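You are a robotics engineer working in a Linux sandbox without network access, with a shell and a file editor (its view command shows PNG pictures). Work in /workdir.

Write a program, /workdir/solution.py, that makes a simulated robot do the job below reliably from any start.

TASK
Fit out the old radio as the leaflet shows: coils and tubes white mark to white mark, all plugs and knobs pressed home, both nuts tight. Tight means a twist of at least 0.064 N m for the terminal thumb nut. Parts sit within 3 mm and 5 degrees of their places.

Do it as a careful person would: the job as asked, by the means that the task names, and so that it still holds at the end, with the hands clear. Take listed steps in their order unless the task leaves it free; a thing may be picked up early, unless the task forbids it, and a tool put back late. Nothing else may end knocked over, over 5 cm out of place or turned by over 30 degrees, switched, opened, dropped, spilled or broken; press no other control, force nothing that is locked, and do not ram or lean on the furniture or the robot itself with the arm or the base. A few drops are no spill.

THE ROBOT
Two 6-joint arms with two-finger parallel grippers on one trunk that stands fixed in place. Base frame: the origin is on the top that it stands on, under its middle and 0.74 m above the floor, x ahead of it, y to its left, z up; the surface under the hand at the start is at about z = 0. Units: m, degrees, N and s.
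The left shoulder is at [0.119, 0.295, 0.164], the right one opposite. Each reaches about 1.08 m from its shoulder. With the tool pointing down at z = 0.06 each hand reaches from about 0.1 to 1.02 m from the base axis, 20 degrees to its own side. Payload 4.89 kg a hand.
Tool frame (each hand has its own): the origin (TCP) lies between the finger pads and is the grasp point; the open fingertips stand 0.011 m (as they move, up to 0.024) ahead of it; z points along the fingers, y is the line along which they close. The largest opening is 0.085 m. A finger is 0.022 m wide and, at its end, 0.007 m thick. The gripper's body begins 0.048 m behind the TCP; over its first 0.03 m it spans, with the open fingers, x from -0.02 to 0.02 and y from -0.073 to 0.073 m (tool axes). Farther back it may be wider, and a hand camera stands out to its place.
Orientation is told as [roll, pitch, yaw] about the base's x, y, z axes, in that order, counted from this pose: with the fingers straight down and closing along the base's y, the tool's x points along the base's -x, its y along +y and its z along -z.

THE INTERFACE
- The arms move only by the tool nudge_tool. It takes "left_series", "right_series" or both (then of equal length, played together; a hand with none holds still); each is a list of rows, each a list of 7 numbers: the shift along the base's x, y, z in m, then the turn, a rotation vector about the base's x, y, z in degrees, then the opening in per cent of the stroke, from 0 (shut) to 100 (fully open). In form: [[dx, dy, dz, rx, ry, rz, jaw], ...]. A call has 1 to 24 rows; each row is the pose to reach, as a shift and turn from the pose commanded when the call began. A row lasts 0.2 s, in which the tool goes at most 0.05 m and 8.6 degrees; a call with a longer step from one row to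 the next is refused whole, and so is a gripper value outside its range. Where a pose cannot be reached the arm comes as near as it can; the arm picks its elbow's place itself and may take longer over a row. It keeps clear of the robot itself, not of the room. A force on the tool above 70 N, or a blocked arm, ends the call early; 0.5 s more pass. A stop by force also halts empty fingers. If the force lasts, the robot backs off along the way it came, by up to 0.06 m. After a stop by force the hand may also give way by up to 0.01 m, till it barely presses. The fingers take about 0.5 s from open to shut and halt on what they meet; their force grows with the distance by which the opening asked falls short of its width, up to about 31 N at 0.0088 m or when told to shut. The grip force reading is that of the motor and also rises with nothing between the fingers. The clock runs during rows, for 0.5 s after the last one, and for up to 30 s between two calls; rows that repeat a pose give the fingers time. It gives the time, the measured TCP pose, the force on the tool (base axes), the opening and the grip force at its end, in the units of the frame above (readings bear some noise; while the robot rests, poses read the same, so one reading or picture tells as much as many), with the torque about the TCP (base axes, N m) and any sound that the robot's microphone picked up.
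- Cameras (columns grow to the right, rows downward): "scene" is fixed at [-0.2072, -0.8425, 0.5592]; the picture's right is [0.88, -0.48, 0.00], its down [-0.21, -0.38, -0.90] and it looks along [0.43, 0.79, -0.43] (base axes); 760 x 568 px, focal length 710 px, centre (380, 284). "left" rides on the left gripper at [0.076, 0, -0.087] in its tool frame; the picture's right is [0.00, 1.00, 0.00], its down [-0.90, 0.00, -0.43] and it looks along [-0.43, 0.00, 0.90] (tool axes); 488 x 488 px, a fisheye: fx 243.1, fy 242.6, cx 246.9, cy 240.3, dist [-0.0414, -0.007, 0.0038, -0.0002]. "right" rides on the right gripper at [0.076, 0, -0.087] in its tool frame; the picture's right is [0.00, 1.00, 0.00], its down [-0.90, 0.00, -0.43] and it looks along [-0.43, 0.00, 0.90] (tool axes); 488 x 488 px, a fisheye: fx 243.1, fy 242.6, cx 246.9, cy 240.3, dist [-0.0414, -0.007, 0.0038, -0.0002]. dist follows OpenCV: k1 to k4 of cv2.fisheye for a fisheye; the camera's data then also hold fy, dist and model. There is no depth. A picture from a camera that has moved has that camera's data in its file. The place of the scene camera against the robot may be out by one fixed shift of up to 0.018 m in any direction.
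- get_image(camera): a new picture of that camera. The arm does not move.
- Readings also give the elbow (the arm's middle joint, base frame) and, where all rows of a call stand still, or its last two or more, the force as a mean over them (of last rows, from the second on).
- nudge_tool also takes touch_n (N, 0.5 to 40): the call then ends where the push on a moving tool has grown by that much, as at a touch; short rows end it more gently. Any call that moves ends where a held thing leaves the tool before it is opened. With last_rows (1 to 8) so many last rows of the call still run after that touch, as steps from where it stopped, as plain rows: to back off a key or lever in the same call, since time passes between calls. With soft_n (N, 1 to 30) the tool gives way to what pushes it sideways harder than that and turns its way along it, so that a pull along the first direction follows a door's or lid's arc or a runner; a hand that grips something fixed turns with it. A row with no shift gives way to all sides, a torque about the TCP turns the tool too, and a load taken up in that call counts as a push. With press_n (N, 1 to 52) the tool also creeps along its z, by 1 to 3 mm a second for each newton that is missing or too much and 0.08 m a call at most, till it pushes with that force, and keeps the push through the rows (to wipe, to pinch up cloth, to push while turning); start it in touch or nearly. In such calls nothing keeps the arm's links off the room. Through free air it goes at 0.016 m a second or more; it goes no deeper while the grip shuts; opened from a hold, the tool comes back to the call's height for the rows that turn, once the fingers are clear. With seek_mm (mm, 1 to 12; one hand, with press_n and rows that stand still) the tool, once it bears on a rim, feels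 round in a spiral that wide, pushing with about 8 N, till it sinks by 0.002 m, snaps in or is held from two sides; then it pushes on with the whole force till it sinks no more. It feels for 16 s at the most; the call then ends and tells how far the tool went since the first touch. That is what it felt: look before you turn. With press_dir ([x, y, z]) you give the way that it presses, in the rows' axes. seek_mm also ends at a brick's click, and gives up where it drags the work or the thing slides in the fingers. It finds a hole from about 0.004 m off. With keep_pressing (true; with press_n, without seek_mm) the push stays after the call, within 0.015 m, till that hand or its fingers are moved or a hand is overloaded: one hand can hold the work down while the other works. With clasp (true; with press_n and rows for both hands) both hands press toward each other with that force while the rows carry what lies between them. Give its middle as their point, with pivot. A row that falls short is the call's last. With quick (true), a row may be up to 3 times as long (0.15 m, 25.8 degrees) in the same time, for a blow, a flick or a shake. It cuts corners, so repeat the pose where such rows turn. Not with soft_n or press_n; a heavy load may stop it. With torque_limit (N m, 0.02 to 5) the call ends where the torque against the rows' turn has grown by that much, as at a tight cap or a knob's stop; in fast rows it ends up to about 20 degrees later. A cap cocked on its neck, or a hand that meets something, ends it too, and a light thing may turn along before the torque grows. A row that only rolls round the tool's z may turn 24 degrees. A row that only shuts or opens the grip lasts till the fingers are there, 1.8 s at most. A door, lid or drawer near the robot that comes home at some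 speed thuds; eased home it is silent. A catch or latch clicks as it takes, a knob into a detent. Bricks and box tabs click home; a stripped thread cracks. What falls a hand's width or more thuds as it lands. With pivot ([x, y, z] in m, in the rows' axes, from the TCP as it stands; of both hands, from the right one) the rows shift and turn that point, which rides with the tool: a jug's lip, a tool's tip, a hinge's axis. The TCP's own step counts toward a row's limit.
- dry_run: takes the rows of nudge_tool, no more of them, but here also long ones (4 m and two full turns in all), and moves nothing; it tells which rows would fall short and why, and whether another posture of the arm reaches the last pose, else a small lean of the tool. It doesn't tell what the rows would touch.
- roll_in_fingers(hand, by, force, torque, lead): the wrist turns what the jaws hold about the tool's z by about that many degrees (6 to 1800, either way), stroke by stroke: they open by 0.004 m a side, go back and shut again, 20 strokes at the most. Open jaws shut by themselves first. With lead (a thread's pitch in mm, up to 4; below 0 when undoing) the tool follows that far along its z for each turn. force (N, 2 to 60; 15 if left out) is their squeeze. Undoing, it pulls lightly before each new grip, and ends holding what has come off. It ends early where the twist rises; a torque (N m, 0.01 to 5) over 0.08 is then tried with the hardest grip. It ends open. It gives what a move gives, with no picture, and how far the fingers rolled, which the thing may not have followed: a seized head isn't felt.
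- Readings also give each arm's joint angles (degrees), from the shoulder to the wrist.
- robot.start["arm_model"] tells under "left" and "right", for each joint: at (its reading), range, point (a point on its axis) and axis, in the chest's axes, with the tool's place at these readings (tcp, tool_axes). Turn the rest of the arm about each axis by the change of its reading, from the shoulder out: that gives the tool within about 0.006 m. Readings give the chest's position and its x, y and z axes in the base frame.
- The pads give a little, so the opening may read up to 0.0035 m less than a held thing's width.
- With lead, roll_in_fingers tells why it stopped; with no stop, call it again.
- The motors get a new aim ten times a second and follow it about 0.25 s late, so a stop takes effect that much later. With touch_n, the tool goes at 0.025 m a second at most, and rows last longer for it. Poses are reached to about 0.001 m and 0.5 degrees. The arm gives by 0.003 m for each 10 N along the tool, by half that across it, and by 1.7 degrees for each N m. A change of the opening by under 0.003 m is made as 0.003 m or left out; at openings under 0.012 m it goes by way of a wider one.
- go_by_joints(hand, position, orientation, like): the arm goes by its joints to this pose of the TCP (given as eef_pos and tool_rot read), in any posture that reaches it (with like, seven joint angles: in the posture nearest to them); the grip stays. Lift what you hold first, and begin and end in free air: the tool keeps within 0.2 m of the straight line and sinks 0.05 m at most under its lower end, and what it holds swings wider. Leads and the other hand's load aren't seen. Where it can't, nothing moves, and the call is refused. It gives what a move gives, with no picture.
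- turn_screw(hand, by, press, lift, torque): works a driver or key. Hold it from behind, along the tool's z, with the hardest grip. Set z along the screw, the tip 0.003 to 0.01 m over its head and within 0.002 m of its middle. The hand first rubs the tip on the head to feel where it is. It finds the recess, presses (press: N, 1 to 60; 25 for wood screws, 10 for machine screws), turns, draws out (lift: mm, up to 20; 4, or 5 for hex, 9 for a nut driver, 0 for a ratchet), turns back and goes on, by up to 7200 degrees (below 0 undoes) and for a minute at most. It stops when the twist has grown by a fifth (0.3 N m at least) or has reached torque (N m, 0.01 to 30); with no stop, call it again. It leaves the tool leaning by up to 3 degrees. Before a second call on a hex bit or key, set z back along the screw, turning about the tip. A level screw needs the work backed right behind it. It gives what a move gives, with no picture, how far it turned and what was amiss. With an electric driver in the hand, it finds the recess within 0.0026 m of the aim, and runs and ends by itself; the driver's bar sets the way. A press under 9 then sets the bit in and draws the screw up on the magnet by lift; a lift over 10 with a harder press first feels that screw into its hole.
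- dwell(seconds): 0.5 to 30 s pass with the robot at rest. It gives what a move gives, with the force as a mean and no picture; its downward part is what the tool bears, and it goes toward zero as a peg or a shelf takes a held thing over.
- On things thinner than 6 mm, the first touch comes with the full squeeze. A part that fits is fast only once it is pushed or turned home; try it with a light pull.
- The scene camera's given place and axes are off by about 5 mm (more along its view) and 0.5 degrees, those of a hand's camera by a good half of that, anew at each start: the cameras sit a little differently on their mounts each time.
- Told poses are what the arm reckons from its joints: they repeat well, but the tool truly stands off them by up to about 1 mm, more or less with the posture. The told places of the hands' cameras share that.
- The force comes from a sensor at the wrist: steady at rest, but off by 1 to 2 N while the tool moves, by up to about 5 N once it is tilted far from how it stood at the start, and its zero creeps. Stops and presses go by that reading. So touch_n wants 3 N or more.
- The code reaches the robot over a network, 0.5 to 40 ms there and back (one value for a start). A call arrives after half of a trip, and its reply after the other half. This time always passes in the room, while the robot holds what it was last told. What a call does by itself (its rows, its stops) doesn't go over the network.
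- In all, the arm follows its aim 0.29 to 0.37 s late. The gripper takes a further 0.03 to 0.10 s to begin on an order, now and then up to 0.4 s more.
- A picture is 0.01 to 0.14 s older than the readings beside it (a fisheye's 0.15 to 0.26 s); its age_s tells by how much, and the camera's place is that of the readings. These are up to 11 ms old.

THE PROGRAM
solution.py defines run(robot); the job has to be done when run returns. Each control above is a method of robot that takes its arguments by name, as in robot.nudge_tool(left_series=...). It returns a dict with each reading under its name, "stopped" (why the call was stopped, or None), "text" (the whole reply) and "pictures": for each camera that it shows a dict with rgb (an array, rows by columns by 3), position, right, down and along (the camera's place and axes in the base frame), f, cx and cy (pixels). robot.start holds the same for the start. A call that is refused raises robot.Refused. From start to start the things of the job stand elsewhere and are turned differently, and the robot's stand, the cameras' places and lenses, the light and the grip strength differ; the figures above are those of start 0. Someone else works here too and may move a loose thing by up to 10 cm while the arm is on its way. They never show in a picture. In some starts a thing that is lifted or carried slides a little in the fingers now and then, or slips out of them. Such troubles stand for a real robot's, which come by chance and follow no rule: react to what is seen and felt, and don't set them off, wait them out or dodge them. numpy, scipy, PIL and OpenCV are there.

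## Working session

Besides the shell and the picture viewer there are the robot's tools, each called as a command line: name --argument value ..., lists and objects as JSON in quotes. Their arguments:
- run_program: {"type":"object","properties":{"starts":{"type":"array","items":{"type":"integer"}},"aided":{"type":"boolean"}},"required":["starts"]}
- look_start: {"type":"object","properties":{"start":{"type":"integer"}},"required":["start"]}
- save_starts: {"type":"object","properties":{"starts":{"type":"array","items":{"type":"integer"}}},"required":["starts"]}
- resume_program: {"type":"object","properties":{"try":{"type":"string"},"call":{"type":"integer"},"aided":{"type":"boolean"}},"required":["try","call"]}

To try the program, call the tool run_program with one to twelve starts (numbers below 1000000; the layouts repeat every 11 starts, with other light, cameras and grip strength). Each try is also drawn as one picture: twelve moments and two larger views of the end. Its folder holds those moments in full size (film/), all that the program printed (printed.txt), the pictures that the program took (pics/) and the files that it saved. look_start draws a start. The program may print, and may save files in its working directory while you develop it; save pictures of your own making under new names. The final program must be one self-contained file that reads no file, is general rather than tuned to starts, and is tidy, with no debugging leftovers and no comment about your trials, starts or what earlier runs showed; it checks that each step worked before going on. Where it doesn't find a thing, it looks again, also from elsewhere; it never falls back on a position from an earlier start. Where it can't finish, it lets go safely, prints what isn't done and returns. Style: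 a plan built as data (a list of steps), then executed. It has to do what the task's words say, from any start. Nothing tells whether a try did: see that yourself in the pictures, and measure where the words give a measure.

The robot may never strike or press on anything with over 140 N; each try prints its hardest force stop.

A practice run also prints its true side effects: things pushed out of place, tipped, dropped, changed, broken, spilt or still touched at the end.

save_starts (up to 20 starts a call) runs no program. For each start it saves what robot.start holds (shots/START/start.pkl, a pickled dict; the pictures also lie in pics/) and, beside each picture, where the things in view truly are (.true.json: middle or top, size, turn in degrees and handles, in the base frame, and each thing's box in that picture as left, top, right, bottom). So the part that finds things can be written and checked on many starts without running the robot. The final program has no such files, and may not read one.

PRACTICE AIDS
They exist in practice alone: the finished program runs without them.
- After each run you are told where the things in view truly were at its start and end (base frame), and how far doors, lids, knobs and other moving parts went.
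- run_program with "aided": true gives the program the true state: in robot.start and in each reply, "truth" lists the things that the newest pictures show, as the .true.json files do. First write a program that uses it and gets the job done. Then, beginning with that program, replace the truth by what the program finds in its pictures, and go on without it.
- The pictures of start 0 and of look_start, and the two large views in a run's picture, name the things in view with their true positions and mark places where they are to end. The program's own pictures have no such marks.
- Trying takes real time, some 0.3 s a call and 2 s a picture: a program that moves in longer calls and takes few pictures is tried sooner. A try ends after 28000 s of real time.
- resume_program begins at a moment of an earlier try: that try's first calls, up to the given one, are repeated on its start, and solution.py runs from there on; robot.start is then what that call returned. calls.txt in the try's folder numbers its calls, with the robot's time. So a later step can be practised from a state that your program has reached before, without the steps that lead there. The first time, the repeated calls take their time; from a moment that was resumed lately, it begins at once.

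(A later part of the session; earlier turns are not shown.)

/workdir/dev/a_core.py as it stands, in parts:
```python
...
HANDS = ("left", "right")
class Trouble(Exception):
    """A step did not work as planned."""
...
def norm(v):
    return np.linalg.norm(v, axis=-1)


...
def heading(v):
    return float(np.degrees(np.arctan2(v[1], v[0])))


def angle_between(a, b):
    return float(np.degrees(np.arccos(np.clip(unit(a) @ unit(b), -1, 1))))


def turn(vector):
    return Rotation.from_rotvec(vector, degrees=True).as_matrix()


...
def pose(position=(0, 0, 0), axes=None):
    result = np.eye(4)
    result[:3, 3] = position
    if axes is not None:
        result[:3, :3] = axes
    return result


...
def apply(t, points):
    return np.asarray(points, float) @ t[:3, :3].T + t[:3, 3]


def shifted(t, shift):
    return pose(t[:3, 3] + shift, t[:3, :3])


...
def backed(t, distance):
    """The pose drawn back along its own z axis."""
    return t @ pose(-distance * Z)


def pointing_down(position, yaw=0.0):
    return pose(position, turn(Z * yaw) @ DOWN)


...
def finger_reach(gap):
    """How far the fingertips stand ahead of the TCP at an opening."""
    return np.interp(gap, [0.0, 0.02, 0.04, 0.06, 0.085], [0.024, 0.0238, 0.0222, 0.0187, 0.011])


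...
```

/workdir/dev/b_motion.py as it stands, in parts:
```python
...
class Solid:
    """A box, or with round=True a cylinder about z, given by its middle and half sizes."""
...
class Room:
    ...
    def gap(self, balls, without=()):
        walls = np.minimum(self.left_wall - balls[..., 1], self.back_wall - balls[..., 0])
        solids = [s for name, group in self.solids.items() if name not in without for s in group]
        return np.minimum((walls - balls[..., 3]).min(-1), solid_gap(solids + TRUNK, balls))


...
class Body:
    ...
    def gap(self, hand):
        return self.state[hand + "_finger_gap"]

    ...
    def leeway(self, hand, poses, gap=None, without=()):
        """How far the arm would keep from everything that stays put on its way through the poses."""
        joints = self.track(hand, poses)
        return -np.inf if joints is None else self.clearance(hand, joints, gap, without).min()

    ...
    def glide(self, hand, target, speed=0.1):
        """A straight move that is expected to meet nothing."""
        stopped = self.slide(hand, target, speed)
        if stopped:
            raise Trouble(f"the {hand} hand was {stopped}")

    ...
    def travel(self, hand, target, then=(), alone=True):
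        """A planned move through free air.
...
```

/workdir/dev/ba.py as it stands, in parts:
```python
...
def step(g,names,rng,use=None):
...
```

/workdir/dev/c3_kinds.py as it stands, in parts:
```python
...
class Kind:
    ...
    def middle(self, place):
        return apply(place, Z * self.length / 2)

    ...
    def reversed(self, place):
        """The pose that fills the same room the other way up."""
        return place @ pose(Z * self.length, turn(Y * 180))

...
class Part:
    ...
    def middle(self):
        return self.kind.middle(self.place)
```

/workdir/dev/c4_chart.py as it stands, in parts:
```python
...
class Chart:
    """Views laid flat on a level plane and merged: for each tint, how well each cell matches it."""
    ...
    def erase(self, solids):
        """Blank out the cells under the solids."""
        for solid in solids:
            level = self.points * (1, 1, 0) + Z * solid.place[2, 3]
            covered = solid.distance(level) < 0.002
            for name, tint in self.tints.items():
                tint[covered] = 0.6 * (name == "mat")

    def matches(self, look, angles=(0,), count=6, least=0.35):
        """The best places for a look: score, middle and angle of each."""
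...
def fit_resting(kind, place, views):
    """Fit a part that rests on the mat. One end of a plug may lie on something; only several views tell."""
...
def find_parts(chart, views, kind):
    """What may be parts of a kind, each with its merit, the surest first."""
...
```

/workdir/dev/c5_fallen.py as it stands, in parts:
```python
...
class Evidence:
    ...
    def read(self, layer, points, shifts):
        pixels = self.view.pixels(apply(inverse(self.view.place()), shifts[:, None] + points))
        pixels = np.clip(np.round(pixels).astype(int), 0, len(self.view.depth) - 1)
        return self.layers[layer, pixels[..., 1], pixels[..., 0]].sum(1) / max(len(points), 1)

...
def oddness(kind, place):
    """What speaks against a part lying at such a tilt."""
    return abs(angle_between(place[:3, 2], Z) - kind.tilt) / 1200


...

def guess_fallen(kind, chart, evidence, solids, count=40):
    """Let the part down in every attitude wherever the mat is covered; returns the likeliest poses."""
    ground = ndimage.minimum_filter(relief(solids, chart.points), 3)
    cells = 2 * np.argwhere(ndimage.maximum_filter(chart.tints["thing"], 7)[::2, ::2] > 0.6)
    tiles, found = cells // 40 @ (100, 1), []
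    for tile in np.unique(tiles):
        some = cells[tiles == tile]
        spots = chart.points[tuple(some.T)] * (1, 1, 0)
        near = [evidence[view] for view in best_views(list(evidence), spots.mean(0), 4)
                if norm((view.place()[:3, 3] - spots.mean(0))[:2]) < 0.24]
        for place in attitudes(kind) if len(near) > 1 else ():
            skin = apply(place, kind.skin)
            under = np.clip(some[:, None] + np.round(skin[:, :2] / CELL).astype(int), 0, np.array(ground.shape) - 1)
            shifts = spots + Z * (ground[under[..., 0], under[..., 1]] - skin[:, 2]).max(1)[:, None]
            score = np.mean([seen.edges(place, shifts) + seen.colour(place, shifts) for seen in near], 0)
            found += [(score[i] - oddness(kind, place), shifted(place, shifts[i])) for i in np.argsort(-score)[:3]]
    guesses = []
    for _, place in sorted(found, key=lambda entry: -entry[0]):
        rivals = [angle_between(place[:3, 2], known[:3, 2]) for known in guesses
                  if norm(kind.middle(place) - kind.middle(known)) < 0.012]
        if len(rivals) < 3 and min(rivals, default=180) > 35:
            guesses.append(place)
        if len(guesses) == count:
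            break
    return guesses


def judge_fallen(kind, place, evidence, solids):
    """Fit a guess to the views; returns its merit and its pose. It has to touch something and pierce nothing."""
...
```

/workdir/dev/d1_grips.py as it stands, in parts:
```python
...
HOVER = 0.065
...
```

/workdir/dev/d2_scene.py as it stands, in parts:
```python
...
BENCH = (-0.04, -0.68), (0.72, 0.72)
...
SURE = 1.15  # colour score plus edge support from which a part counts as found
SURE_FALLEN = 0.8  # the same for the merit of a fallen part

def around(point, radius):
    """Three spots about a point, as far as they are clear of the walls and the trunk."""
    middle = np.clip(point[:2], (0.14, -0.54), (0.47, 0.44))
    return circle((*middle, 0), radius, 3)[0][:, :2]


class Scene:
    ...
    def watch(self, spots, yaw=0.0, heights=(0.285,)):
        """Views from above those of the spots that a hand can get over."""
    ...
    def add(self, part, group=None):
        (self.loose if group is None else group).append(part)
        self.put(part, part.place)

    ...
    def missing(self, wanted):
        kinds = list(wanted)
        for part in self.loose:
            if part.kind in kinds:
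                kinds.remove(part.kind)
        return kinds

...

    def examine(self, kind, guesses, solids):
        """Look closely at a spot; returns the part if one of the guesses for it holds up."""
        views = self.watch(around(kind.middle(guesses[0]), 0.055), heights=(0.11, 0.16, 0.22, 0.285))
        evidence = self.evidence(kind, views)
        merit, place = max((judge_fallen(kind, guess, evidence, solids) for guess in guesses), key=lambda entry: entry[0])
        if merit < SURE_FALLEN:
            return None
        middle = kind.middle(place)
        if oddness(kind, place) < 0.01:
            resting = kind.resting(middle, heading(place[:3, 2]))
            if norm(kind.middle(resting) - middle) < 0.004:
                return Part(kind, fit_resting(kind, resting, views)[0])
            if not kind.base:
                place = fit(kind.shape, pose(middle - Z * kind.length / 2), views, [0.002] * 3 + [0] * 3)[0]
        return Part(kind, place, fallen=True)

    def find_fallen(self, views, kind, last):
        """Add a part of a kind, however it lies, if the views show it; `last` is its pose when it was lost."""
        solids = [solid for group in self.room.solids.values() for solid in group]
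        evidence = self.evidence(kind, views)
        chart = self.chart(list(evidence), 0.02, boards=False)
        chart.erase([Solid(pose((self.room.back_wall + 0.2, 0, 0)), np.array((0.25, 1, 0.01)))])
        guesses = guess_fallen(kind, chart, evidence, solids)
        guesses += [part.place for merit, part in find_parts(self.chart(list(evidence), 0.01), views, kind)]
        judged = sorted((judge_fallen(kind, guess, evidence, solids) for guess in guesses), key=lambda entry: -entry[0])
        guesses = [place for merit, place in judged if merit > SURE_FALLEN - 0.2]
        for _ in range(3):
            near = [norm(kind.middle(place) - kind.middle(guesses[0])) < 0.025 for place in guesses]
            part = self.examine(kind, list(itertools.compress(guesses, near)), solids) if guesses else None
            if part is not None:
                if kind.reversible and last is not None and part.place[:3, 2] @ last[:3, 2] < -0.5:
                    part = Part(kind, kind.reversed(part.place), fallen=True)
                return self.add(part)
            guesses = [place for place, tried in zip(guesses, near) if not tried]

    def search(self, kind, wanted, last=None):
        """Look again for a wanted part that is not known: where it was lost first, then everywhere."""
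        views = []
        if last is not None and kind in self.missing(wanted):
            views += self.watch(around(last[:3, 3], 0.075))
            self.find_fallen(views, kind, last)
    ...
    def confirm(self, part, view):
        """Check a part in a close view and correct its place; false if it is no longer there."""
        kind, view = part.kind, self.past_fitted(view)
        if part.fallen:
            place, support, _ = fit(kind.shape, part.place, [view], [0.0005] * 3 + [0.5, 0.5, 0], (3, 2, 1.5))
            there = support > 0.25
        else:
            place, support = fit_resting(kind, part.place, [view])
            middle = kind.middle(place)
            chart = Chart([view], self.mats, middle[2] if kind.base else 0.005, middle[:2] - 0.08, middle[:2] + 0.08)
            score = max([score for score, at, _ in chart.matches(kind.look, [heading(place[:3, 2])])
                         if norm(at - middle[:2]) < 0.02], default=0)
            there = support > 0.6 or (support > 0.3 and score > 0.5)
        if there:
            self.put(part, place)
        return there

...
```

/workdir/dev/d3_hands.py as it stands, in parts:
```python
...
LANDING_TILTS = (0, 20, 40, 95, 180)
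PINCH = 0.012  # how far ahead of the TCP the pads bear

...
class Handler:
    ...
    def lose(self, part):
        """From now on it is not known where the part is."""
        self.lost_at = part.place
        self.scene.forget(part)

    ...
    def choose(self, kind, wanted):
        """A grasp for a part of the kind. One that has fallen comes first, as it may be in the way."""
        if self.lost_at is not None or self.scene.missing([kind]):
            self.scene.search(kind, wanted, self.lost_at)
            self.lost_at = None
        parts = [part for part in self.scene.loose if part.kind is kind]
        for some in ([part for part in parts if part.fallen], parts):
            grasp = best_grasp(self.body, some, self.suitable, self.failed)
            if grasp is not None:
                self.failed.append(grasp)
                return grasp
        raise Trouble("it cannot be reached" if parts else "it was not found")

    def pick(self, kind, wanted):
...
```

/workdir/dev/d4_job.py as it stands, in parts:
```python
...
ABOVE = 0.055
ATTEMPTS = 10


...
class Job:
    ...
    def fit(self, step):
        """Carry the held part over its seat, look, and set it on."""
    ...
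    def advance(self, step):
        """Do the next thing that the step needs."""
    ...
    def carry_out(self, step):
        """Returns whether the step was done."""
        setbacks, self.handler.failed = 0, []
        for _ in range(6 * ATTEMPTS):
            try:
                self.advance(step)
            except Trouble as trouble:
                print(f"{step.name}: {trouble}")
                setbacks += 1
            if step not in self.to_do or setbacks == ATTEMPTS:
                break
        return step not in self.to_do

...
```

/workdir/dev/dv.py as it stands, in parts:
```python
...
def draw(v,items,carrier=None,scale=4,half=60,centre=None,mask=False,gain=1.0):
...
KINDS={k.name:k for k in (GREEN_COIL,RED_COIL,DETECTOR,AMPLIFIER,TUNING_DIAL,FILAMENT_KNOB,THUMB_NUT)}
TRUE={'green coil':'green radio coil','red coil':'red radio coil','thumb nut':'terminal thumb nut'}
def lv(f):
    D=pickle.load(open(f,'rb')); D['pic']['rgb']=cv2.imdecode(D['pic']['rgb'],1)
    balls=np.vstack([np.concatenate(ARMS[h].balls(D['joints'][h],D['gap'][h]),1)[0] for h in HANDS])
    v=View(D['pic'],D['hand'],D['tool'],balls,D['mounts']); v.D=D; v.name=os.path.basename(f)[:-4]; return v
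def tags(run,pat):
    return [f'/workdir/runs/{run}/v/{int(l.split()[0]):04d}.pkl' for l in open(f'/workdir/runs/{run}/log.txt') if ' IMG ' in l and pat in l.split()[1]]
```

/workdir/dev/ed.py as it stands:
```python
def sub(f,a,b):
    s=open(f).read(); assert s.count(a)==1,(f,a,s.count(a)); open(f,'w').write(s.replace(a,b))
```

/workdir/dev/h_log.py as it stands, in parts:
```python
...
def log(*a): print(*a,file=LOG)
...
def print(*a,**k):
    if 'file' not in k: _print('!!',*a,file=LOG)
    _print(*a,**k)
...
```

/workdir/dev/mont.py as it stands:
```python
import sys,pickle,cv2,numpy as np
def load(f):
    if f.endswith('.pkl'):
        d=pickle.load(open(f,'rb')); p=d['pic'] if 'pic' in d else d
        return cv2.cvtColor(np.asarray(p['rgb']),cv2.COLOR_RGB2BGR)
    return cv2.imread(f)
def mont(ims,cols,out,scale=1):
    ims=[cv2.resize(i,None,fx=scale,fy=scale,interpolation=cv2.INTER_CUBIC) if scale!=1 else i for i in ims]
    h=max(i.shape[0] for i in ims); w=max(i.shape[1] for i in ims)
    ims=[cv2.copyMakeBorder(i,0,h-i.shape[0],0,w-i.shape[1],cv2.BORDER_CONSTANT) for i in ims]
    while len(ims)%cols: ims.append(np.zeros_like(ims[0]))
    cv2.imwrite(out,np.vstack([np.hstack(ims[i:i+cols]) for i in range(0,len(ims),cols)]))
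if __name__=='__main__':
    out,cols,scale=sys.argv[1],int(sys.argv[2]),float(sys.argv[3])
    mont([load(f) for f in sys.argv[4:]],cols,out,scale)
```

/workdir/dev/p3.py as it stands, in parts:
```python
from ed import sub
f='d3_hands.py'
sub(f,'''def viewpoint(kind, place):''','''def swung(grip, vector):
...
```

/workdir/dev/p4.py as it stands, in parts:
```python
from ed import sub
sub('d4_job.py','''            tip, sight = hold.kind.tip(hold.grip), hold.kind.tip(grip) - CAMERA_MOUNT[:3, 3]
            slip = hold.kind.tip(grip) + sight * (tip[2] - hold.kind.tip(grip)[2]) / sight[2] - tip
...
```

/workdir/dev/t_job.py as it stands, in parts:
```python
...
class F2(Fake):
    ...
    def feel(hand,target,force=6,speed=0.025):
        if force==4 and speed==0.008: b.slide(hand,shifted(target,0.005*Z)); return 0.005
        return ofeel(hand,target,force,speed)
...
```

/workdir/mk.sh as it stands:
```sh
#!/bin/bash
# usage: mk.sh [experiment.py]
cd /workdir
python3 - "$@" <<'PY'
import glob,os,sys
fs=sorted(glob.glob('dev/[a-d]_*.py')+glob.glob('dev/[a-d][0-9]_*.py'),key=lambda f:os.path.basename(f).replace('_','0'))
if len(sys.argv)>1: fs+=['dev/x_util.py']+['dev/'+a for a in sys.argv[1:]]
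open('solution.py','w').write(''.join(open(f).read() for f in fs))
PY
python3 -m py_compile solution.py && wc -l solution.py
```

```bash
cd /workdir/dev; grep -n -A8 'grasp tuning dial left direct at \[5[23]' ../runs/018_start57/log.txt | grep -E 'IMG|fit ' | cut -c1-150; cat > s12.py <<'E'
from dv import *
ims=[]
for f in tags('018_start57','approach.look'):
    v=lv(f)
    for kn,pl in v.D['loose']:
        if kn=='tuning dial' and norm(pl[:2,3]-v.tools[v.hand][:2,3])<0.02:
            k=KINDS[kn]; p,s=fit_resting(k,pl,[v]); m=k.middle(p)
            ch=Chart([v],v.D['mats'],0.005,m[:2]-0.08,m[:2]+0.08)
            print(v.name,s,ch.matches(k.look,[0],least=0.1)); ims.append(draw(v,[(k.shape,p)],scale=2,half=130,mask=True))
mont(ims,3,'/workdir/pics/m1.png')
E
python3 s12.py
```

```text
1037-771 fetch.pick.approach.approach.look IMG left
1038-   fit fetch.pick.approach.approach.confirm.fit_resting sup 0.46 d [-1.3, -0.2, -0.0] [0.0, 0.0, 0.0] cam 
1183-886 fetch.pick.approach.approach.look IMG left
1184-   fit fetch.pick.approach.approach.confirm.fit_resting sup 0.63 d [-0.4, -0.4, 0.0] [0.0, 0.0, 0.0] cam 
0667 0.56209204197729 [(0.7326499223709106, array([ 0.4815, -0.2795]), 0.0), (0.1632595956325531, array([ 0.5175, -0.2095]), 0.0), (0.15939366817474365, array([ 0.4115, -0.3155]), 0.0), (0.15602560341358185, array([ 0.4115, -0.2435]), 0.0), (0.1526120901107788, array([ 0.5535, -0.3155]), 0.0), (0.15122443437576294, array([ 0.5175, -0.3515]), 0.0)]
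0771 0.4586683139374588 [(0.4411261975765228, array([ 0.0518, -0.2236]), 0.0), (0.10370227694511414, array([ 0.0878, -0.1536]), 0.0), (0.1029241681098938, array([ 0.0538, -0.1456]), 0.0), (0.10073894262313843, array([ 0.0078, -0.1576]), 0.0)]
0886 0.6250538785989229 [(0.3848300278186798, array([ 0.0525, -0.2215]), 0.0), (0.2637002468109131, array([ 0.0225, -0.1895]), 0.0), (0.10746718943119049, array([ 0.0165, -0.1535]), 0.0), (0.1028994768857956, array([ 0.0825, -0.1515]), 0.0), (0.10233903676271439, array([ 0.0905, -0.2495]), 0.0)]
```

View /workdir/pics/m1.png

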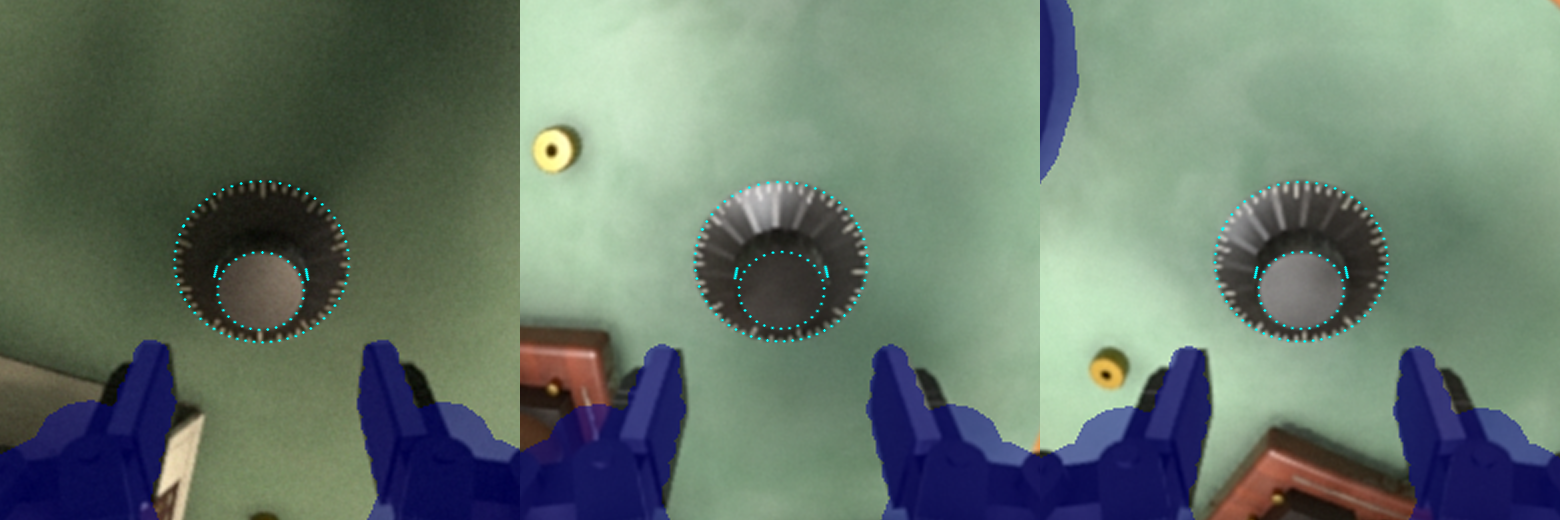

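```bash
cd /workdir; python3 - <<'E'
import re,glob,collections
ok=collections.defaultdict(list); bad=collections.defaultdict(list)
for run in sorted(glob.glob('runs/01[2678]_*')):
    L=open(run+'/log.txt').read().split('\n'); kind=None
    for i,l in enumerate(L):
        if l.startswith('   grasp'): kind=l.split()[2]
        m=re.match(r'   fit \S*confirm\S* sup (\S+)',l)
        if m: (bad if 'no longer' in L[i+1] else ok)[kind].append((float(m[1]),run[-2:]))
for k in ok: print(k,len(ok[k]),sorted(ok[k])[:6],'BAD',sorted(bad[k]))
E
```

```text
coil 82 [(0.37, '39'), (0.48, '36'), (0.5, '45'), (0.51, '39'), (0.51, '48'), (0.53, '39')] BAD []
tube 164 [(0.39, '48'), (0.42, '36'), (0.43, '22'), (0.44, '22'), (0.45, '39'), (0.46, '36')] BAD [(0.1, '50'), (0.22, '48')]
dial 69 [(0.3, '34'), (0.32, '36'), (0.33, '43'), (0.34, '23'), (0.34, '36'), (0.38, '53')] BAD [(0.06, '34'), (0.13, '47'), (0.24, '39'), (0.25, '34'), (0.26, '34'), (0.46, '57'), (0.47, '35')]
knob 33 [(0.52, '34'), (0.54, '28'), (0.54, '57'), (0.55, '55'), (0.55, '55'), (0.55, '58')] BAD [(0.0, '28'), (0.14, '56')]
nut 83 [(0.31, '57'), (0.35, '57'), (0.39, '57'), (0.42, '58'), (0.45, '57'), (0.52, '57')] BAD [(0.0, '48'), (0.23, '57'), (0.29, '57')]
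```

```bash
cd /workdir/dev; cat > s12.py <<'E'
from dv import *
ims=[]
for run in ('016_start34','016_start39','016_start35','016_start36','018_start57'):
  for f in tags(run,'approach.look'):
    v=lv(f)
    c=[(norm(k.middle(pl)[:2]-apply(v.tools[v.hand],Z*0.08)[:2]),k,pl) for kn,pl in v.D['loose'] for k in [KINDS[kn]]]
    d,k,pl=min(c,key=lambda e:e[0])
    if k.base: continue
    p,s=fit_resting(k,pl,[v]); m=k.middle(p)
    ch=Chart([v],v.D['mats'],0.005,m[:2]-0.08,m[:2]+0.08)
    score=max([sc for sc,at,_ in ch.matches(k.look,[0]) if norm(at-m[:2])<0.02],default=0)
    t=min([norm(np.array(t['centre'])-m) for t in v.D['truth'] if t['name']==TRUE.get(k.name,k.name)],default=1)
    if s<0.5: print(run,v.name,k.name,round(s,2),round(score,2),'true off',round(t*1000,1)); ims.append(draw(v,[(k.shape,p)],scale=2,half=80,mask=True))
mont(ims[:15],5,'/workdir/pics/m1.png')
E
python3 s12.py
```

```text
016_start34 0436 tuning dial 0.25 0.79 true off 1.8
016_start34 0445 tuning dial 0.26 0.82 true off 1.5
016_start34 0454 tuning dial 0.3 0.8 true off 1.4
016_start34 0477 tuning dial 0.06 0 true off 72.3
016_start39 0497 tuning dial 0.24 0.51 true off 1.8
016_start39 0509 tuning dial 0.45 0.59 true off 0.8
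016_start35 0472 tuning dial 0.47 0.5 true off 0.9
016_start36 0419 tuning dial 0.32 0.78 true off 1.4
016_start36 0442 tuning dial 0.34 0.72 true off 1.7
018_start57 0305 filament knob 0.21 0.43 true off 11.1
018_start57 0771 tuning dial 0.46 0.44 true off 0.9
018_start57 1778 thumb nut 0.45 0.66 true off 2.6
018_start57 1842 thumb nut 0.39 0.76 true off 3.2
018_start57 2030 thumb nut 0.35 0.93 true off 5.5
018_start57 2102 thumb nut 0.23 0.9 true off 5.5
018_start57 2167 thumb nut 0.31 0.93 true off 6.7
018_start57 2229 thumb nut 0.29 0.91 true off 3.7
```

View /workdir/pics/m1.png

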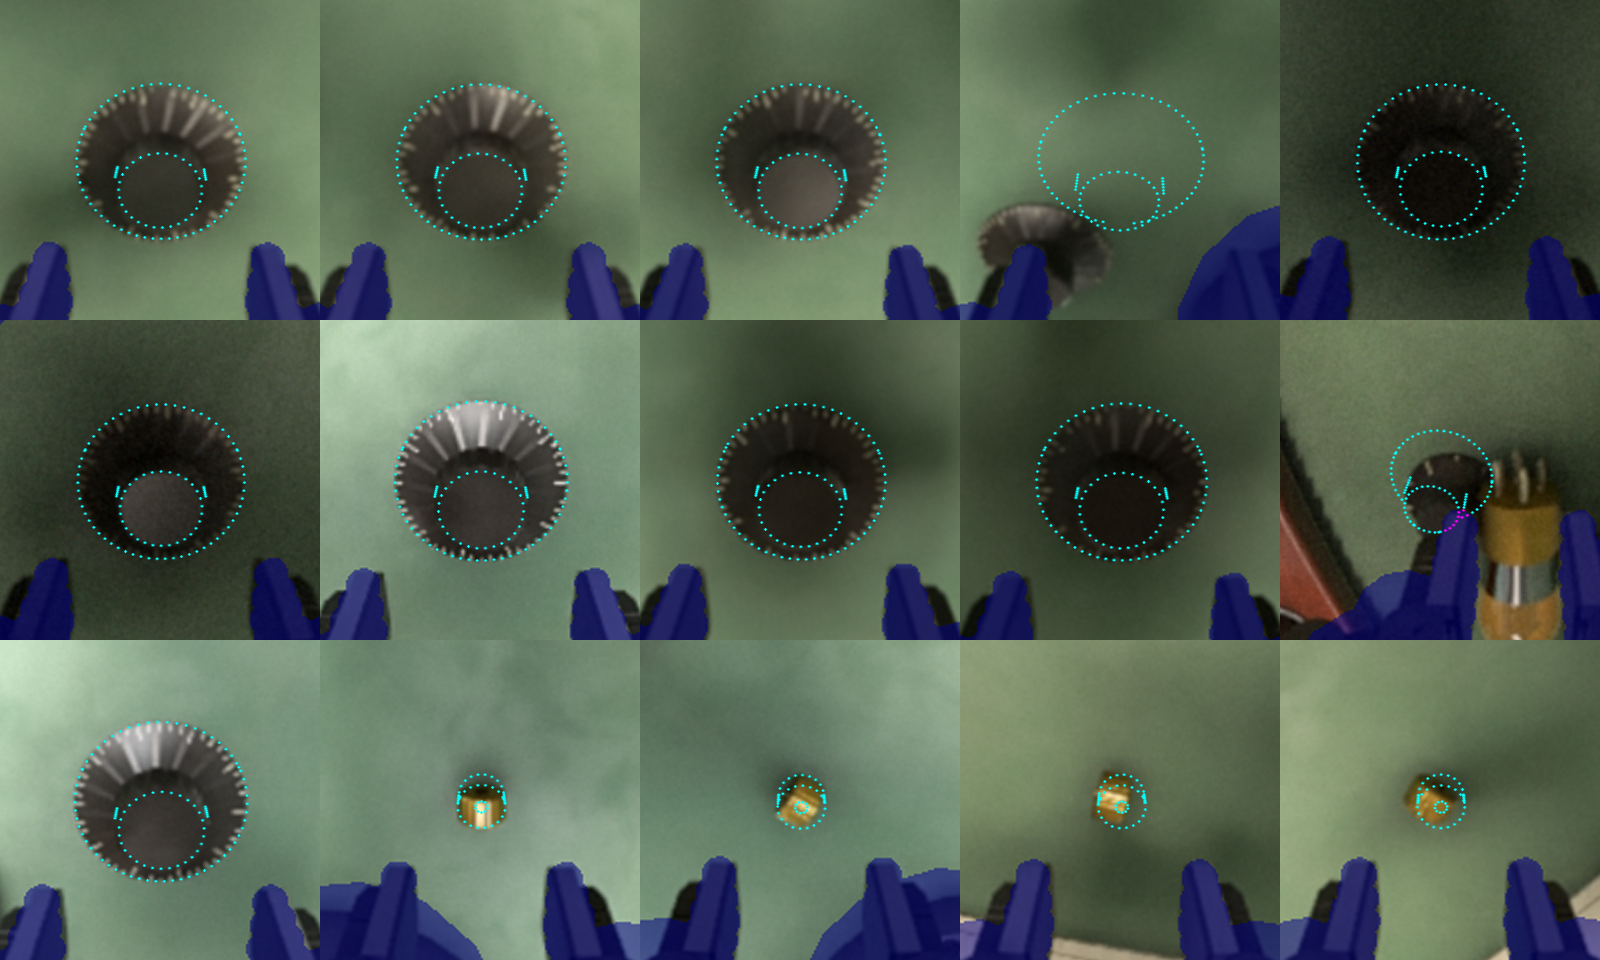

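```bash
cd /workdir; awk '/thumb nut on terminal 2 wall/{p=1} p' runs/018_start57/log.txt | grep -E '^=====|^!!|examine|grasp |hold |confirm|shut.grip|set_on|lay_down.(feel|let_go)' | grep -v -E 'watch' | cut -c1-200 | sed -e 's/approach.approach/approach/; s/fetch.pick/pick/' | head -90
```

```text
===== thumb nut on terminal 2 wall 5385
   grasp thumb nut left direct at [139.7, -275.8, 5.3] tilt 0 w 18.0 spare 0.016
   fit pick.approach.confirm.fit_resting sup 0.84 d [0.4, 0.2, -0.0] [0.0, 0.0, 0.0] cam 
1718 pick.shut.grip.rest l t=2997.5 [140.3, -275.8, 26.3] [-0.2, 0.2, 119.6] F [-0.5, 1.1, 1.9] g 17.6 38.6    
   hold left thumb nut fit [-0.4, 0.0, 26.4] axis [0.003, -0.0, -1.0] x 0.0
!! thumb nut on terminal 2: the left hand has lost its hold
!! The thumb nut has slipped out of the left hand.
   judge .find_fallen.examine.<genexpr> thumb nut 0.26 [303.7, 169.0, 6.5] tilt 1 truth []
   judge .find_fallen.examine.<genexpr> thumb nut 0.25 [237.4, -169.5, 66.2] tilt 48 truth []
   grasp thumb nut left direct at [127.8, -289.4, 5.4] tilt 0 w 18.0 spare 0.016
   fit pick.approach.confirm.fit_resting sup 0.45 d [0.3, 0.7, 0.0] [0.0, 0.0, 0.0] cam 
1783 pick.shut.grip.rest l t=3084.6 [128.5, -289.3, 25.3] [-0.3, -0.3, -90.0] F [-0.2, 0.6, 1.7] g 16.3 38.7    
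   hold left thumb nut fit [0.8, -0.0, 25.3] axis [-0.005, -0.0, -1.0] x 0.0
!! thumb nut on terminal 2: DROP at [ 0.13 -0.29  0.05]
!! The thumb nut has slipped out of the left hand.
   judge .find_fallen.examine.<genexpr> thumb nut 0.20 [368.7, 379.8, 4.8] tilt 3 truth []
   judge .find_fallen.examine.<genexpr> thumb nut 0.23 [298.1, 168.9, 5.2] tilt 4 truth []
   grasp thumb nut left direct at [127.9, -289.4, 5.5] tilt 0 w 18.0 spare 0.016
   fit pick.approach.confirm.fit_resting sup 0.39 d [-0.9, -1.4, -0.0] [0.0, 0.0, 0.0] cam 
1847 pick.shut.grip.rest l t=3174.2 [127.4, -290.7, 25.6] [-0.5, 0.2, -149.9] F [0.0, 1.6, 1.8] g 11.2 39.1    
1848 pick.shut.grip.rest l t=3175.6 [127.4, -290.7, 25.6] [-0.5, 0.2, -149.9] F [0.0, 1.6, 1.4] g 34.4 0.1    
!! thumb nut on terminal 2: the fingers did not get it
   judge .find_fallen.examine.<genexpr> thumb nut 0.94 [128.9, -288.9, 8.9] tilt 89 truth [([129.0, -289.0, 8.0], 90)]
   judge .find_fallen.examine.<genexpr> thumb nut 0.63 [129.9, -290.7, 9.6] tilt 1 truth [([129.0, -289.0, 8.0], 90)]
   judge .find_fallen.examine.<genexpr> thumb nut 0.79 [129.5, -290.3, 7.8] tilt 6 truth [([129.0, -289.0, 8.0], 90)]
   judge .find_fallen.examine.<genexpr> thumb nut 0.68 [127.5, -286.5, 7.3] tilt 36 truth [([129.0, -289.0, 8.0], 90)]
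   grasp thumb nut left INDIRECT at [128.9, -288.9, 8.9] tilt 14 w 17.6 spare 0.014
   fit pick.approach.confirm sup 0.78 d [-0.1, 0.4, -0.2] [-0.0, -0.0, -0.0] cam 
1880 pick.shut.grip.rest l t=3244.4 [125.6, -283.2, 28.2] [0.0, -14.0, -58.1] F [-1.0, 1.4, 0.7] g 16.8 38.6    
   hold left thumb nut lay down [-7.2, -0.0, 21.7] axis [0.967, 0.0, -0.256] x 180.0
1886 lay_down.feel l t=3261.3 [213.7, -299.8, 23.3] [0.3, 55.3, 0.2] F [-1.6, 1.3, 2.2] g 16.8 38.9 {'touch_n': 5} STOP stopped in row 9 (left hand): the force on the tool changed by as much as was as
1887 lay_down.let_go.grip.rest l t=3262.7 [213.7, -299.8, 23.2] [0.3, 55.3, 0.2] F [-1.7, 1.2, 1.0] g 32.8 0.0    
   judge .find_fallen.examine.<genexpr> thumb nut 1.14 [200.5, -299.3, 5.3] tilt 0 truth [([200.0, -299.0, 6.0], 180)]
   judge .find_fallen.examine.<genexpr> thumb nut 1.14 [200.5, -299.3, 5.3] tilt 0 truth [([200.0, -299.0, 6.0], 180)]
   judge .find_fallen.examine.<genexpr> thumb nut 0.99 [199.9, -298.0, 5.8] tilt 17 truth [([200.0, -299.0, 6.0], 180)]
   judge .find_fallen.examine.<genexpr> thumb nut 1.02 [199.7, -300.6, 5.8] tilt 16 truth [([200.0, -299.0, 6.0], 180)]
   fit pick.choose.search.find_fallen.examine.fit_resting sup 0.86 d [-0.0, -0.0, -0.1] [0.0, 0.0, 0.0] cam 
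   grasp thumb nut left direct at [200.5, -299.4, 5.3] tilt 0 w 18.0 spare 0.016
   fit pick.approach.confirm.fit_resting sup 0.86 d [0.5, -0.8, -0.0] [0.0, 0.0, 0.0] cam 
1918 pick.shut.grip.rest l t=3317.3 [200.9, -300.8, 25.4] [0.4, -0.2, -15.4] F [-1.0, 2.0, 1.7] g 17.6 39.2    
   hold left thumb nut fit [0.1, 0.0, 25.5] axis [-0.003, 0.0, -1.0] x 0.0
1926 fit.set_on.feel l t=3329.4 [267.3, 131.8, 61.9] [-0.3, -0.1, -16.4] F [-0.9, 0.7, 2.0] g 17.6 38.6 {'touch_n': 4}   
!! thumb nut on terminal 2: its thread does not catch, so it is turned over
1930 lay_down.feel l t=3338.1 [410.0, 120.3, 25.1] [-0.2, -0.2, -0.4] F [-0.5, 1.4, 2.0] g 17.6 38.9 {'touch_n': 5} STOP stopped in row 8 (left hand): the force on the tool changed by as much as was a
1931 lay_down.let_go.grip.rest l t=3339.5 [410.0, 120.3, 25.1] [-0.2, -0.2, -0.4] F [-0.6, 1.3, 1.7] g 33.6 0.0    
   judge .find_fallen.examine.<genexpr> thumb nut 1.15 [409.5, 120.5, 5.7] tilt 1 truth []
   judge .find_fallen.examine.<genexpr> thumb nut 1.14 [409.5, 120.4, 5.7] tilt 2 truth []
   judge .find_fallen.examine.<genexpr> thumb nut 1.06 [408.8, 119.4, 6.1] tilt 15 truth []
   judge .find_fallen.examine.<genexpr> thumb nut 1.07 [408.5, 119.6, 6.2] tilt 15 truth []
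   fit pick.choose.search.find_fallen.examine.fit_resting sup 0.83 d [-0.0, 0.1, 0.1] [0.0, 0.0, 0.0] cam 
   grasp thumb nut left INDIRECT at [409.5, 120.6, 5.5] tilt 30 w 17.6 spare 0.014
   fit pick.approach.confirm sup 0.75 d [-0.1, -0.1, -0.1] [-0.0, 0.0, 0.0] cam 
1958 pick.shut.grip.rest l t=3373.7 [400.0, 124.2, 27.0] [0.0, -29.9, -20.2] F [-1.5, 1.8, 1.7] g 17.6 38.5    
   hold left thumb nut lay down [-0.9, -0.0, 19.0] axis [0.499, 0.0, 0.867] x 0.0
1963 lay_down.feel l t=3385.8 [409.8, 135.4, 23.1] [-0.3, 55.2, -90.1] F [1.0, 1.9, 5.8] g 17.6 38.8 {'touch_n': 5} STOP stopped in row 9 (left hand): the force on the tool changed by as much as was a
1964 lay_down.let_go.grip.rest l t=3387.2 [409.8, 135.4, 23.0] [-0.3, 55.2, -90.1] F [0.9, 2.1, 4.9] g 33.6 0.0    
   judge .find_fallen.examine.<genexpr> thumb nut 0.56 [229.3, 271.9, 28.3] tilt 27 truth []
   judge .find_fallen.examine.<genexpr> thumb nut 0.48 [232.1, 269.8, 30.8] tilt 60 truth []
   judge .find_fallen.examine.<genexpr> thumb nut 0.48 [231.0, 271.9, 30.8] tilt 70 truth []
   judge .find_fallen.examine.<genexpr> thumb nut 0.24 [284.5, 271.8, 21.3] tilt 32 truth []
   judge .find_fallen.examine.<genexpr> thumb nut 0.40 [286.8, 273.6, 24.0] tilt 25 truth []
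   judge .find_fallen.examine.<genexpr> thumb nut 0.21 [286.2, 273.5, 19.9] tilt 36 truth []
   judge .find_fallen.examine.<genexpr> thumb nut 0.48 [342.3, 270.3, 24.8] tilt 15 truth []
   judge .find_fallen.examine.<genexpr> thumb nut 0.39 [342.1, 273.3, 24.7] tilt 45 truth []
   judge .find_fallen.examine.<genexpr> thumb nut 0.34 [343.3, 273.1, 22.7] tilt 32 truth []
   grasp thumb nut left direct at [410.7, 156.7, 5.4] tilt 0 w 18.0 spare 0.016
   fit pick.approach.confirm.fit_resting sup 0.35 d [0.1, 2.3, -0.0] [0.0, 0.0, 0.0] cam 
2035 pick.shut.grip.rest l t=3475.0 [410.7, 159.1, 25.0] [0.0, -0.1, 15.0] F [-0.5, 2.1, 1.0] g 11.2 38.8    
2036 pick.shut.grip.rest l t=3476.5 [410.7, 159.1, 25.0] [0.0, -0.1, 15.0] F [-0.5, 2.3, 1.2] g 34.4 0.0    
!! thumb nut on terminal 2: the fingers did not get it
   judge .find_fallen.examine.<genexpr> thumb nut 0.51 [229.1, 272.0, 26.4] tilt 29 truth []
   judge .find_fallen.examine.<genexpr> thumb nut 0.37 [227.2, 273.2, 22.9] tilt 29 truth []
   judge .find_fallen.examine.<genexpr> thumb nut 0.48 [231.8, 274.1, 26.5] tilt 86 truth []
   judge .find_fallen.examine.<genexpr> thumb nut 0.67 [405.4, 158.3, 7.0] tilt 45 truth [([405.0, 158.0, 8.0], 90)]
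   judge .find_fallen.examine.<genexpr> thumb nut 0.75 [404.9, 158.0, 7.0] tilt 60 truth [([405.0, 158.0, 8.0], 90)]
   judge .find_fallen.examine.<genexpr> thumb nut 0.53 [408.7, 154.3, 10.2] tilt 5 truth [([405.0, 158.0, 8.0], 90)]
   judge .find_fallen.examine.<genexpr> thumb nut 0.68 [408.4, 161.0, 4.9] tilt 13 truth [([405.0, 158.0, 8.0], 90)]
   judge .find_fallen.examine.<genexpr> thumb nut 0.52 [270.3, 131.9, 36.6] tilt 9 truth []
   judge .find_fallen.examine.<genexpr> thumb nut 0.45 [294.7, 134.4, 33.2] tilt 62 truth []
   judge .find_fallen.examine.<genexpr> thumb nut 0.48 [269.5, 130.5, 33.5] tilt 85 truth []
   judge .find_fallen.examine.<genexpr> thumb nut 0.36 [275.0, 130.1, 34.7] tilt 59 truth []
   judge .find_fallen.examine.<genexpr> thumb nut 0.53 [291.4, 134.3, 32.1] tilt 30 truth []
   grasp thumb nut left direct at [408.6, 160.1, 5.4] tilt 0 w 18.0 spare 0.016
   fit pick.approach.confirm.fit_resting sup 0.23 d [1.3, -1.7, 0.0] [0.0, 0.0, 0.0] cam 
!! thumb nut on terminal 2: it is no longer where it was seen
   judge .find_fallen.examine.<genexpr> thumb nut 0.57 [229.0, 272.3, 28.7] tilt 27 truth []
   judge .find_fallen.examine.<genexpr> thumb nut 0.39 [227.4, 273.5, 22.6] tilt 29 truth []
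   judge .find_fallen.examine.<genexpr> thumb nut 0.20 [230.7, 268.4, 37.0] tilt 64 truth []
   judge .find_fallen.examine.<genexpr> thumb nut 0.75 [404.1, 159.1, 8.0] tilt 50 truth [([405.0, 158.0, 8.0], 90)]
   judge .find_fallen.examine.<genexpr> thumb nut 0.51 [407.9, 154.1, 2.5] tilt 4 truth [([405.0, 158.0, 8.0], 90)]
```

```bash
cd /workdir/dev; cat > p5.py <<'E'
from ed import sub
f='d2_scene.py'
sub(f,'SURE_FALLEN = 0.8  # the same for the merit of a fallen part','SURE_FALLEN = 0.65  # the same for the merit of a fallen part')
sub(f,'''    def examine(self, kind, guesses, solids):
        """Look closely at a spot; returns the part if one of the guesses for it holds up."""
        views = self.watch(around(kind.middle(guesses[0]), 0.055), heights=(0.11, 0.16, 0.22, 0.285))
        evidence = self.evidence(kind, views)
        merit, place = max((judge_fallen(kind, guess, evidence, solids) for guess in guesses), key=lambda entry: entry[0])
        if merit < SURE_FALLEN:
            return None
        middle = kind.middle(place)
        if oddness(kind, place) < 0.01:
            resting = kind.resting(middle, heading(place[:3, 2]))
            if norm(kind.middle(resting) - middle) < 0.004:
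                return Part(kind, fit_resting(kind, resting, views)[0])
            if not kind.base:
                place = fit(kind.shape, pose(middle - Z * kind.length / 2), views, [0.002] * 3 + [0] * 3)[0]
        return Part(kind, place, fallen=True)

    def find_fallen(self, views, kind, last):
        """Add a part of a kind, however it lies, if the views show it; `last` is its pose when it was lost."""
        solids = [solid for group in self.room.solids.values() for solid in group]
        evidence = self.evidence(kind, views)
        chart = self.chart(list(evidence), 0.02, boards=False)
        chart.erase([Solid(pose((self.room.back_wall + 0.2, 0, 0)), np.array((0.25, 1, 0.01)))])
        guesses = guess_fallen(kind, chart, evidence, solids)
        guesses += [part.place for merit, part in find_parts(self.chart(list(evidence), 0.01), views, kind)]
        judged = sorted((judge_fallen(kind, guess, evidence, solids) for guess in guesses), key=lambda entry: -entry[0])
        guesses = [place for merit, place in judged if merit > SURE_FALLEN - 0.2]
        for _ in range(3):
            near = [norm(kind.middle(place) - kind.middle(guesses[0])) < 0.025 for place in guesses]
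            part = self.examine(kind, list(itertools.compress(guesses, near)), solids) if guesses else None
            if part is not None:
                if kind.reversible and last is not None and part.place[:3, 2] @ last[:3, 2] < -0.5:
                    part = Part(kind, kind.reversed(part.place), fallen=True)
                return self.add(part)
            guesses = [place for place, tried in zip(guesses, near) if not tried]

    def search(self, kind, wanted, last=None):
        """Look again for a wanted part that is not known: where it was lost first, then everywhere."""
        views = []
        if last is not None and kind in self.missing(wanted):
            views += self.watch(around(last[:3, 3], 0.075))
            self.find_fallen(views, kind, last)
''','''    def candidates(self, kind, views, bounds, count, guesses=()):
        """Poses in which a part may lie within the bounds, each with its merit, the surest first."""
        solids = [solid for group in self.room.solids.values() for solid in group]
        evidence = self.evidence(kind, views)
        chart = self.chart(list(evidence), 0.02, bounds, boards=False)
        chart.erase([Solid(pose((self.room.back_wall + 0.2, 0, 0)), np.array((0.25, 1, 0.01)))])
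        guesses = [*guesses, *guess_fallen(kind, chart, evidence, solids, count)]
        guesses += [part.place for _, part in find_parts(self.chart(list(evidence), 0.01, bounds), views, kind)]
        return sorted((judge_fallen(kind, guess, evidence, solids) for guess in guesses), key=lambda entry: -entry[0])

    def examine(self, kind, guesses, last):
        """Look closely where a part may lie, and add it if it is there; `last` is its pose when it was lost."""
        spot = kind.middle(guesses[0])[:2]
        views = self.watch(around(spot, 0.055), heights=(0.11, 0.16, 0.22, 0.285))
        merit, place = self.candidates(kind, views, (spot - 0.06, spot + 0.06), 15, guesses)[0]
        if merit < SURE_FALLEN:
            return False
        middle, fallen = kind.middle(place), True
        if oddness(kind, place) < 0.01:
            resting = kind.resting(middle, heading(place[:3, 2]))
            if norm(kind.middle(resting) - middle) < 0.004:
                place, fallen = fit_resting(kind, resting, views)[0], False
            elif not kind.base:
                place = fit(kind.shape, pose(middle - Z * kind.length / 2), views, [0.002] * 3 + [0] * 3)[0]
        if kind.reversible and last is not None and place[:3, 2] @ last[:3, 2] < -0.5:
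            place, fallen = kind.reversed(place), True
        self.add(Part(kind, place, fallen))
        return True

    def find_fallen(self, views, kind, last):
        """Add a part of a kind, however it lies, if the views show it."""
        guesses = [place for merit, place in self.candidates(kind, views, BENCH, 40) if merit > SURE_FALLEN - 0.1]
        for _ in range(3):
            near = [norm(kind.middle(place) - kind.middle(guesses[0])) < 0.025 for place in guesses]
            if not guesses or self.examine(kind, list(itertools.compress(guesses, near)), last):
                break
            guesses = [place for place, tried in zip(guesses, near) if not tried]

    def search(self, kind, wanted, last=None):
        """Look again for a wanted part that is not known: where it was lost first, then everywhere."""
        views = []
        if last is not None and kind in self.missing(wanted):
            if last[2, 3] > 0.09 or not self.examine(kind, [last], last):
                views += self.watch(around(last[:3, 3], 0.075))
                self.find_fallen(views, kind, last)
''')
sub(f,'''            there = support > 0.6 or (support > 0.3 and score > 0.5)
''','''            there = support > (0.48 if kind.reversible else 0.2) and support + score > 0.75
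''')
f='c5_fallen.py'
sub(f,'return abs(angle_between(place[:3, 2], Z) - kind.tilt) / 1200','return min(abs(angle_between(place[:3, 2], Z) - kind.tilt), 90) / 1200')
sub(f,'def guess_fallen(kind, chart, evidence, solids, count=40):','def guess_fallen(kind, chart, evidence, solids, count):')
f='d3_hands.py'
sub(f,'''        raise Trouble("it cannot be reached" if parts else "it was not found")
''','''        if parts:
            self.shove(max(parts, key=lambda part: part.fallen))
        raise Trouble("the fingers cannot get round it" if parts else "it was not found")

    def shove(self, part):
        """Push a part toward free space with the shut fingertips."""
        body, skin, balls, options = self.body, apply(part.place, part.kind.skin), part.kind.balls(part.place), []
        for angle, depth, yaw, hand in itertools.product(range(0, 360, 30), (0.018, 0.007), (90, -90), HANDS):
            way, level = turn(Z * angle) @ X, max(skin[:, 2].max() - depth, 0.003)
            behind = ((part.middle - skin[skin[:, 2] > level - 0.006]) @ way).max() + 0.01
            start = pointing_down((*(part.middle - behind * way)[:2], level + finger_reach(0)), angle + yaw)
            poses = [backed(start, HOVER), start, shifted(start, SHOVE * way)]
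            space = body.room.gap(balls + np.outer((0.5, 1), (*SHOVE * way, 0))[:, None], [part])
            if body.leeway(hand, poses, 0, [part]) > 0.001:
                options.append((space.sum() + depth / 10 - norm(poses[2][:2, 3] - (0.3, 0)) / 10, hand, poses))
        self.lose(part)
        if options:
            _, hand, poses = max(options, key=lambda option: option[0])
            body.jaw[hand] = 0
            self.scene.add(part)
            body.travel(hand, poses[0], poses[1:])
            self.lose(part)
            if body.feel(hand, poses[1]) < 0.002:
                body.feel(hand, poses[2], 10, 0.015)
            body.glide(hand, backed(body.aim[hand], HOVER))
''')
sub(f,'PINCH = 0.012','SHOVE = 0.035\nPINCH = 0.012')
f='d4_job.py'
sub(f,'ATTEMPTS = 10\n','SETBACKS = 6, 20  # a step is given up after so many of one sort, or of all sorts together\n')
sub(f,'''        setbacks, self.handler.failed = 0, []
        for _ in range(6 * ATTEMPTS):
            try:
                self.advance(step)
            except Trouble as trouble:
                print(f"{step.name}: {trouble}")
                setbacks += 1
            if step not in self.to_do or setbacks == ATTEMPTS:
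                break
''','''        setbacks, self.handler.failed = [], []
        for _ in range(5 * SETBACKS[1]):
            try:
                self.advance(step)
            except Trouble as trouble:
                print(f"{step.name}: {trouble}")
                setbacks.append(str(trouble))
                if setbacks.count(setbacks[-1]) == SETBACKS[0] or len(setbacks) == SETBACKS[1]:
                    break
            if step not in self.to_do:
                break
''')
E
PYTHONPATH=. python3 p5.py; cd ..; ./mk.sh; grep -n -B3 -m3 'cannot be reached' runs/018_start58/log.txt | cut -c1-150; sed -n '178,190p' runs/018_start58/calls.txt | cut -c1-120
```

```text
2302 solution.py
328-   judge .find_fallen.examine.<genexpr> red coil 0.55 [296.1, -43.6, 37.5] tilt 72 truth []
329-   fit fetch.pick.choose.search.find_fallen.examine.fit_resting sup 0.79 d [0.2, 0.0, 0.0] [0.0, -0.4, 0.0] cam 
330-   fit fetch.pick.choose.search.find_fallen.examine.fit_resting sup 0.79 d [0.0, 0.0, 0.0] [0.0, -0.2, -0.0] cam 
331:!! red coil in socket 3: it cannot be reached
332:!! red coil in socket 3: it cannot be reached
333:!! red coil in socket 3: it cannot be reached
178 287.8 s nudge_tool
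179 290.5 s nudge_tool
180 291.4 s nudge_tool
181 291.5 s get_image
182 294.3 s nudge_tool
183 297.3 s nudge_tool
184 298.2 s nudge_tool
185 298.2 s get_image
186 300.0 s nudge_tool
187 300.9 s nudge_tool
188 300.9 s get_image
189 306.8 s nudge_tool
190 309.3 s nudge_tool
```

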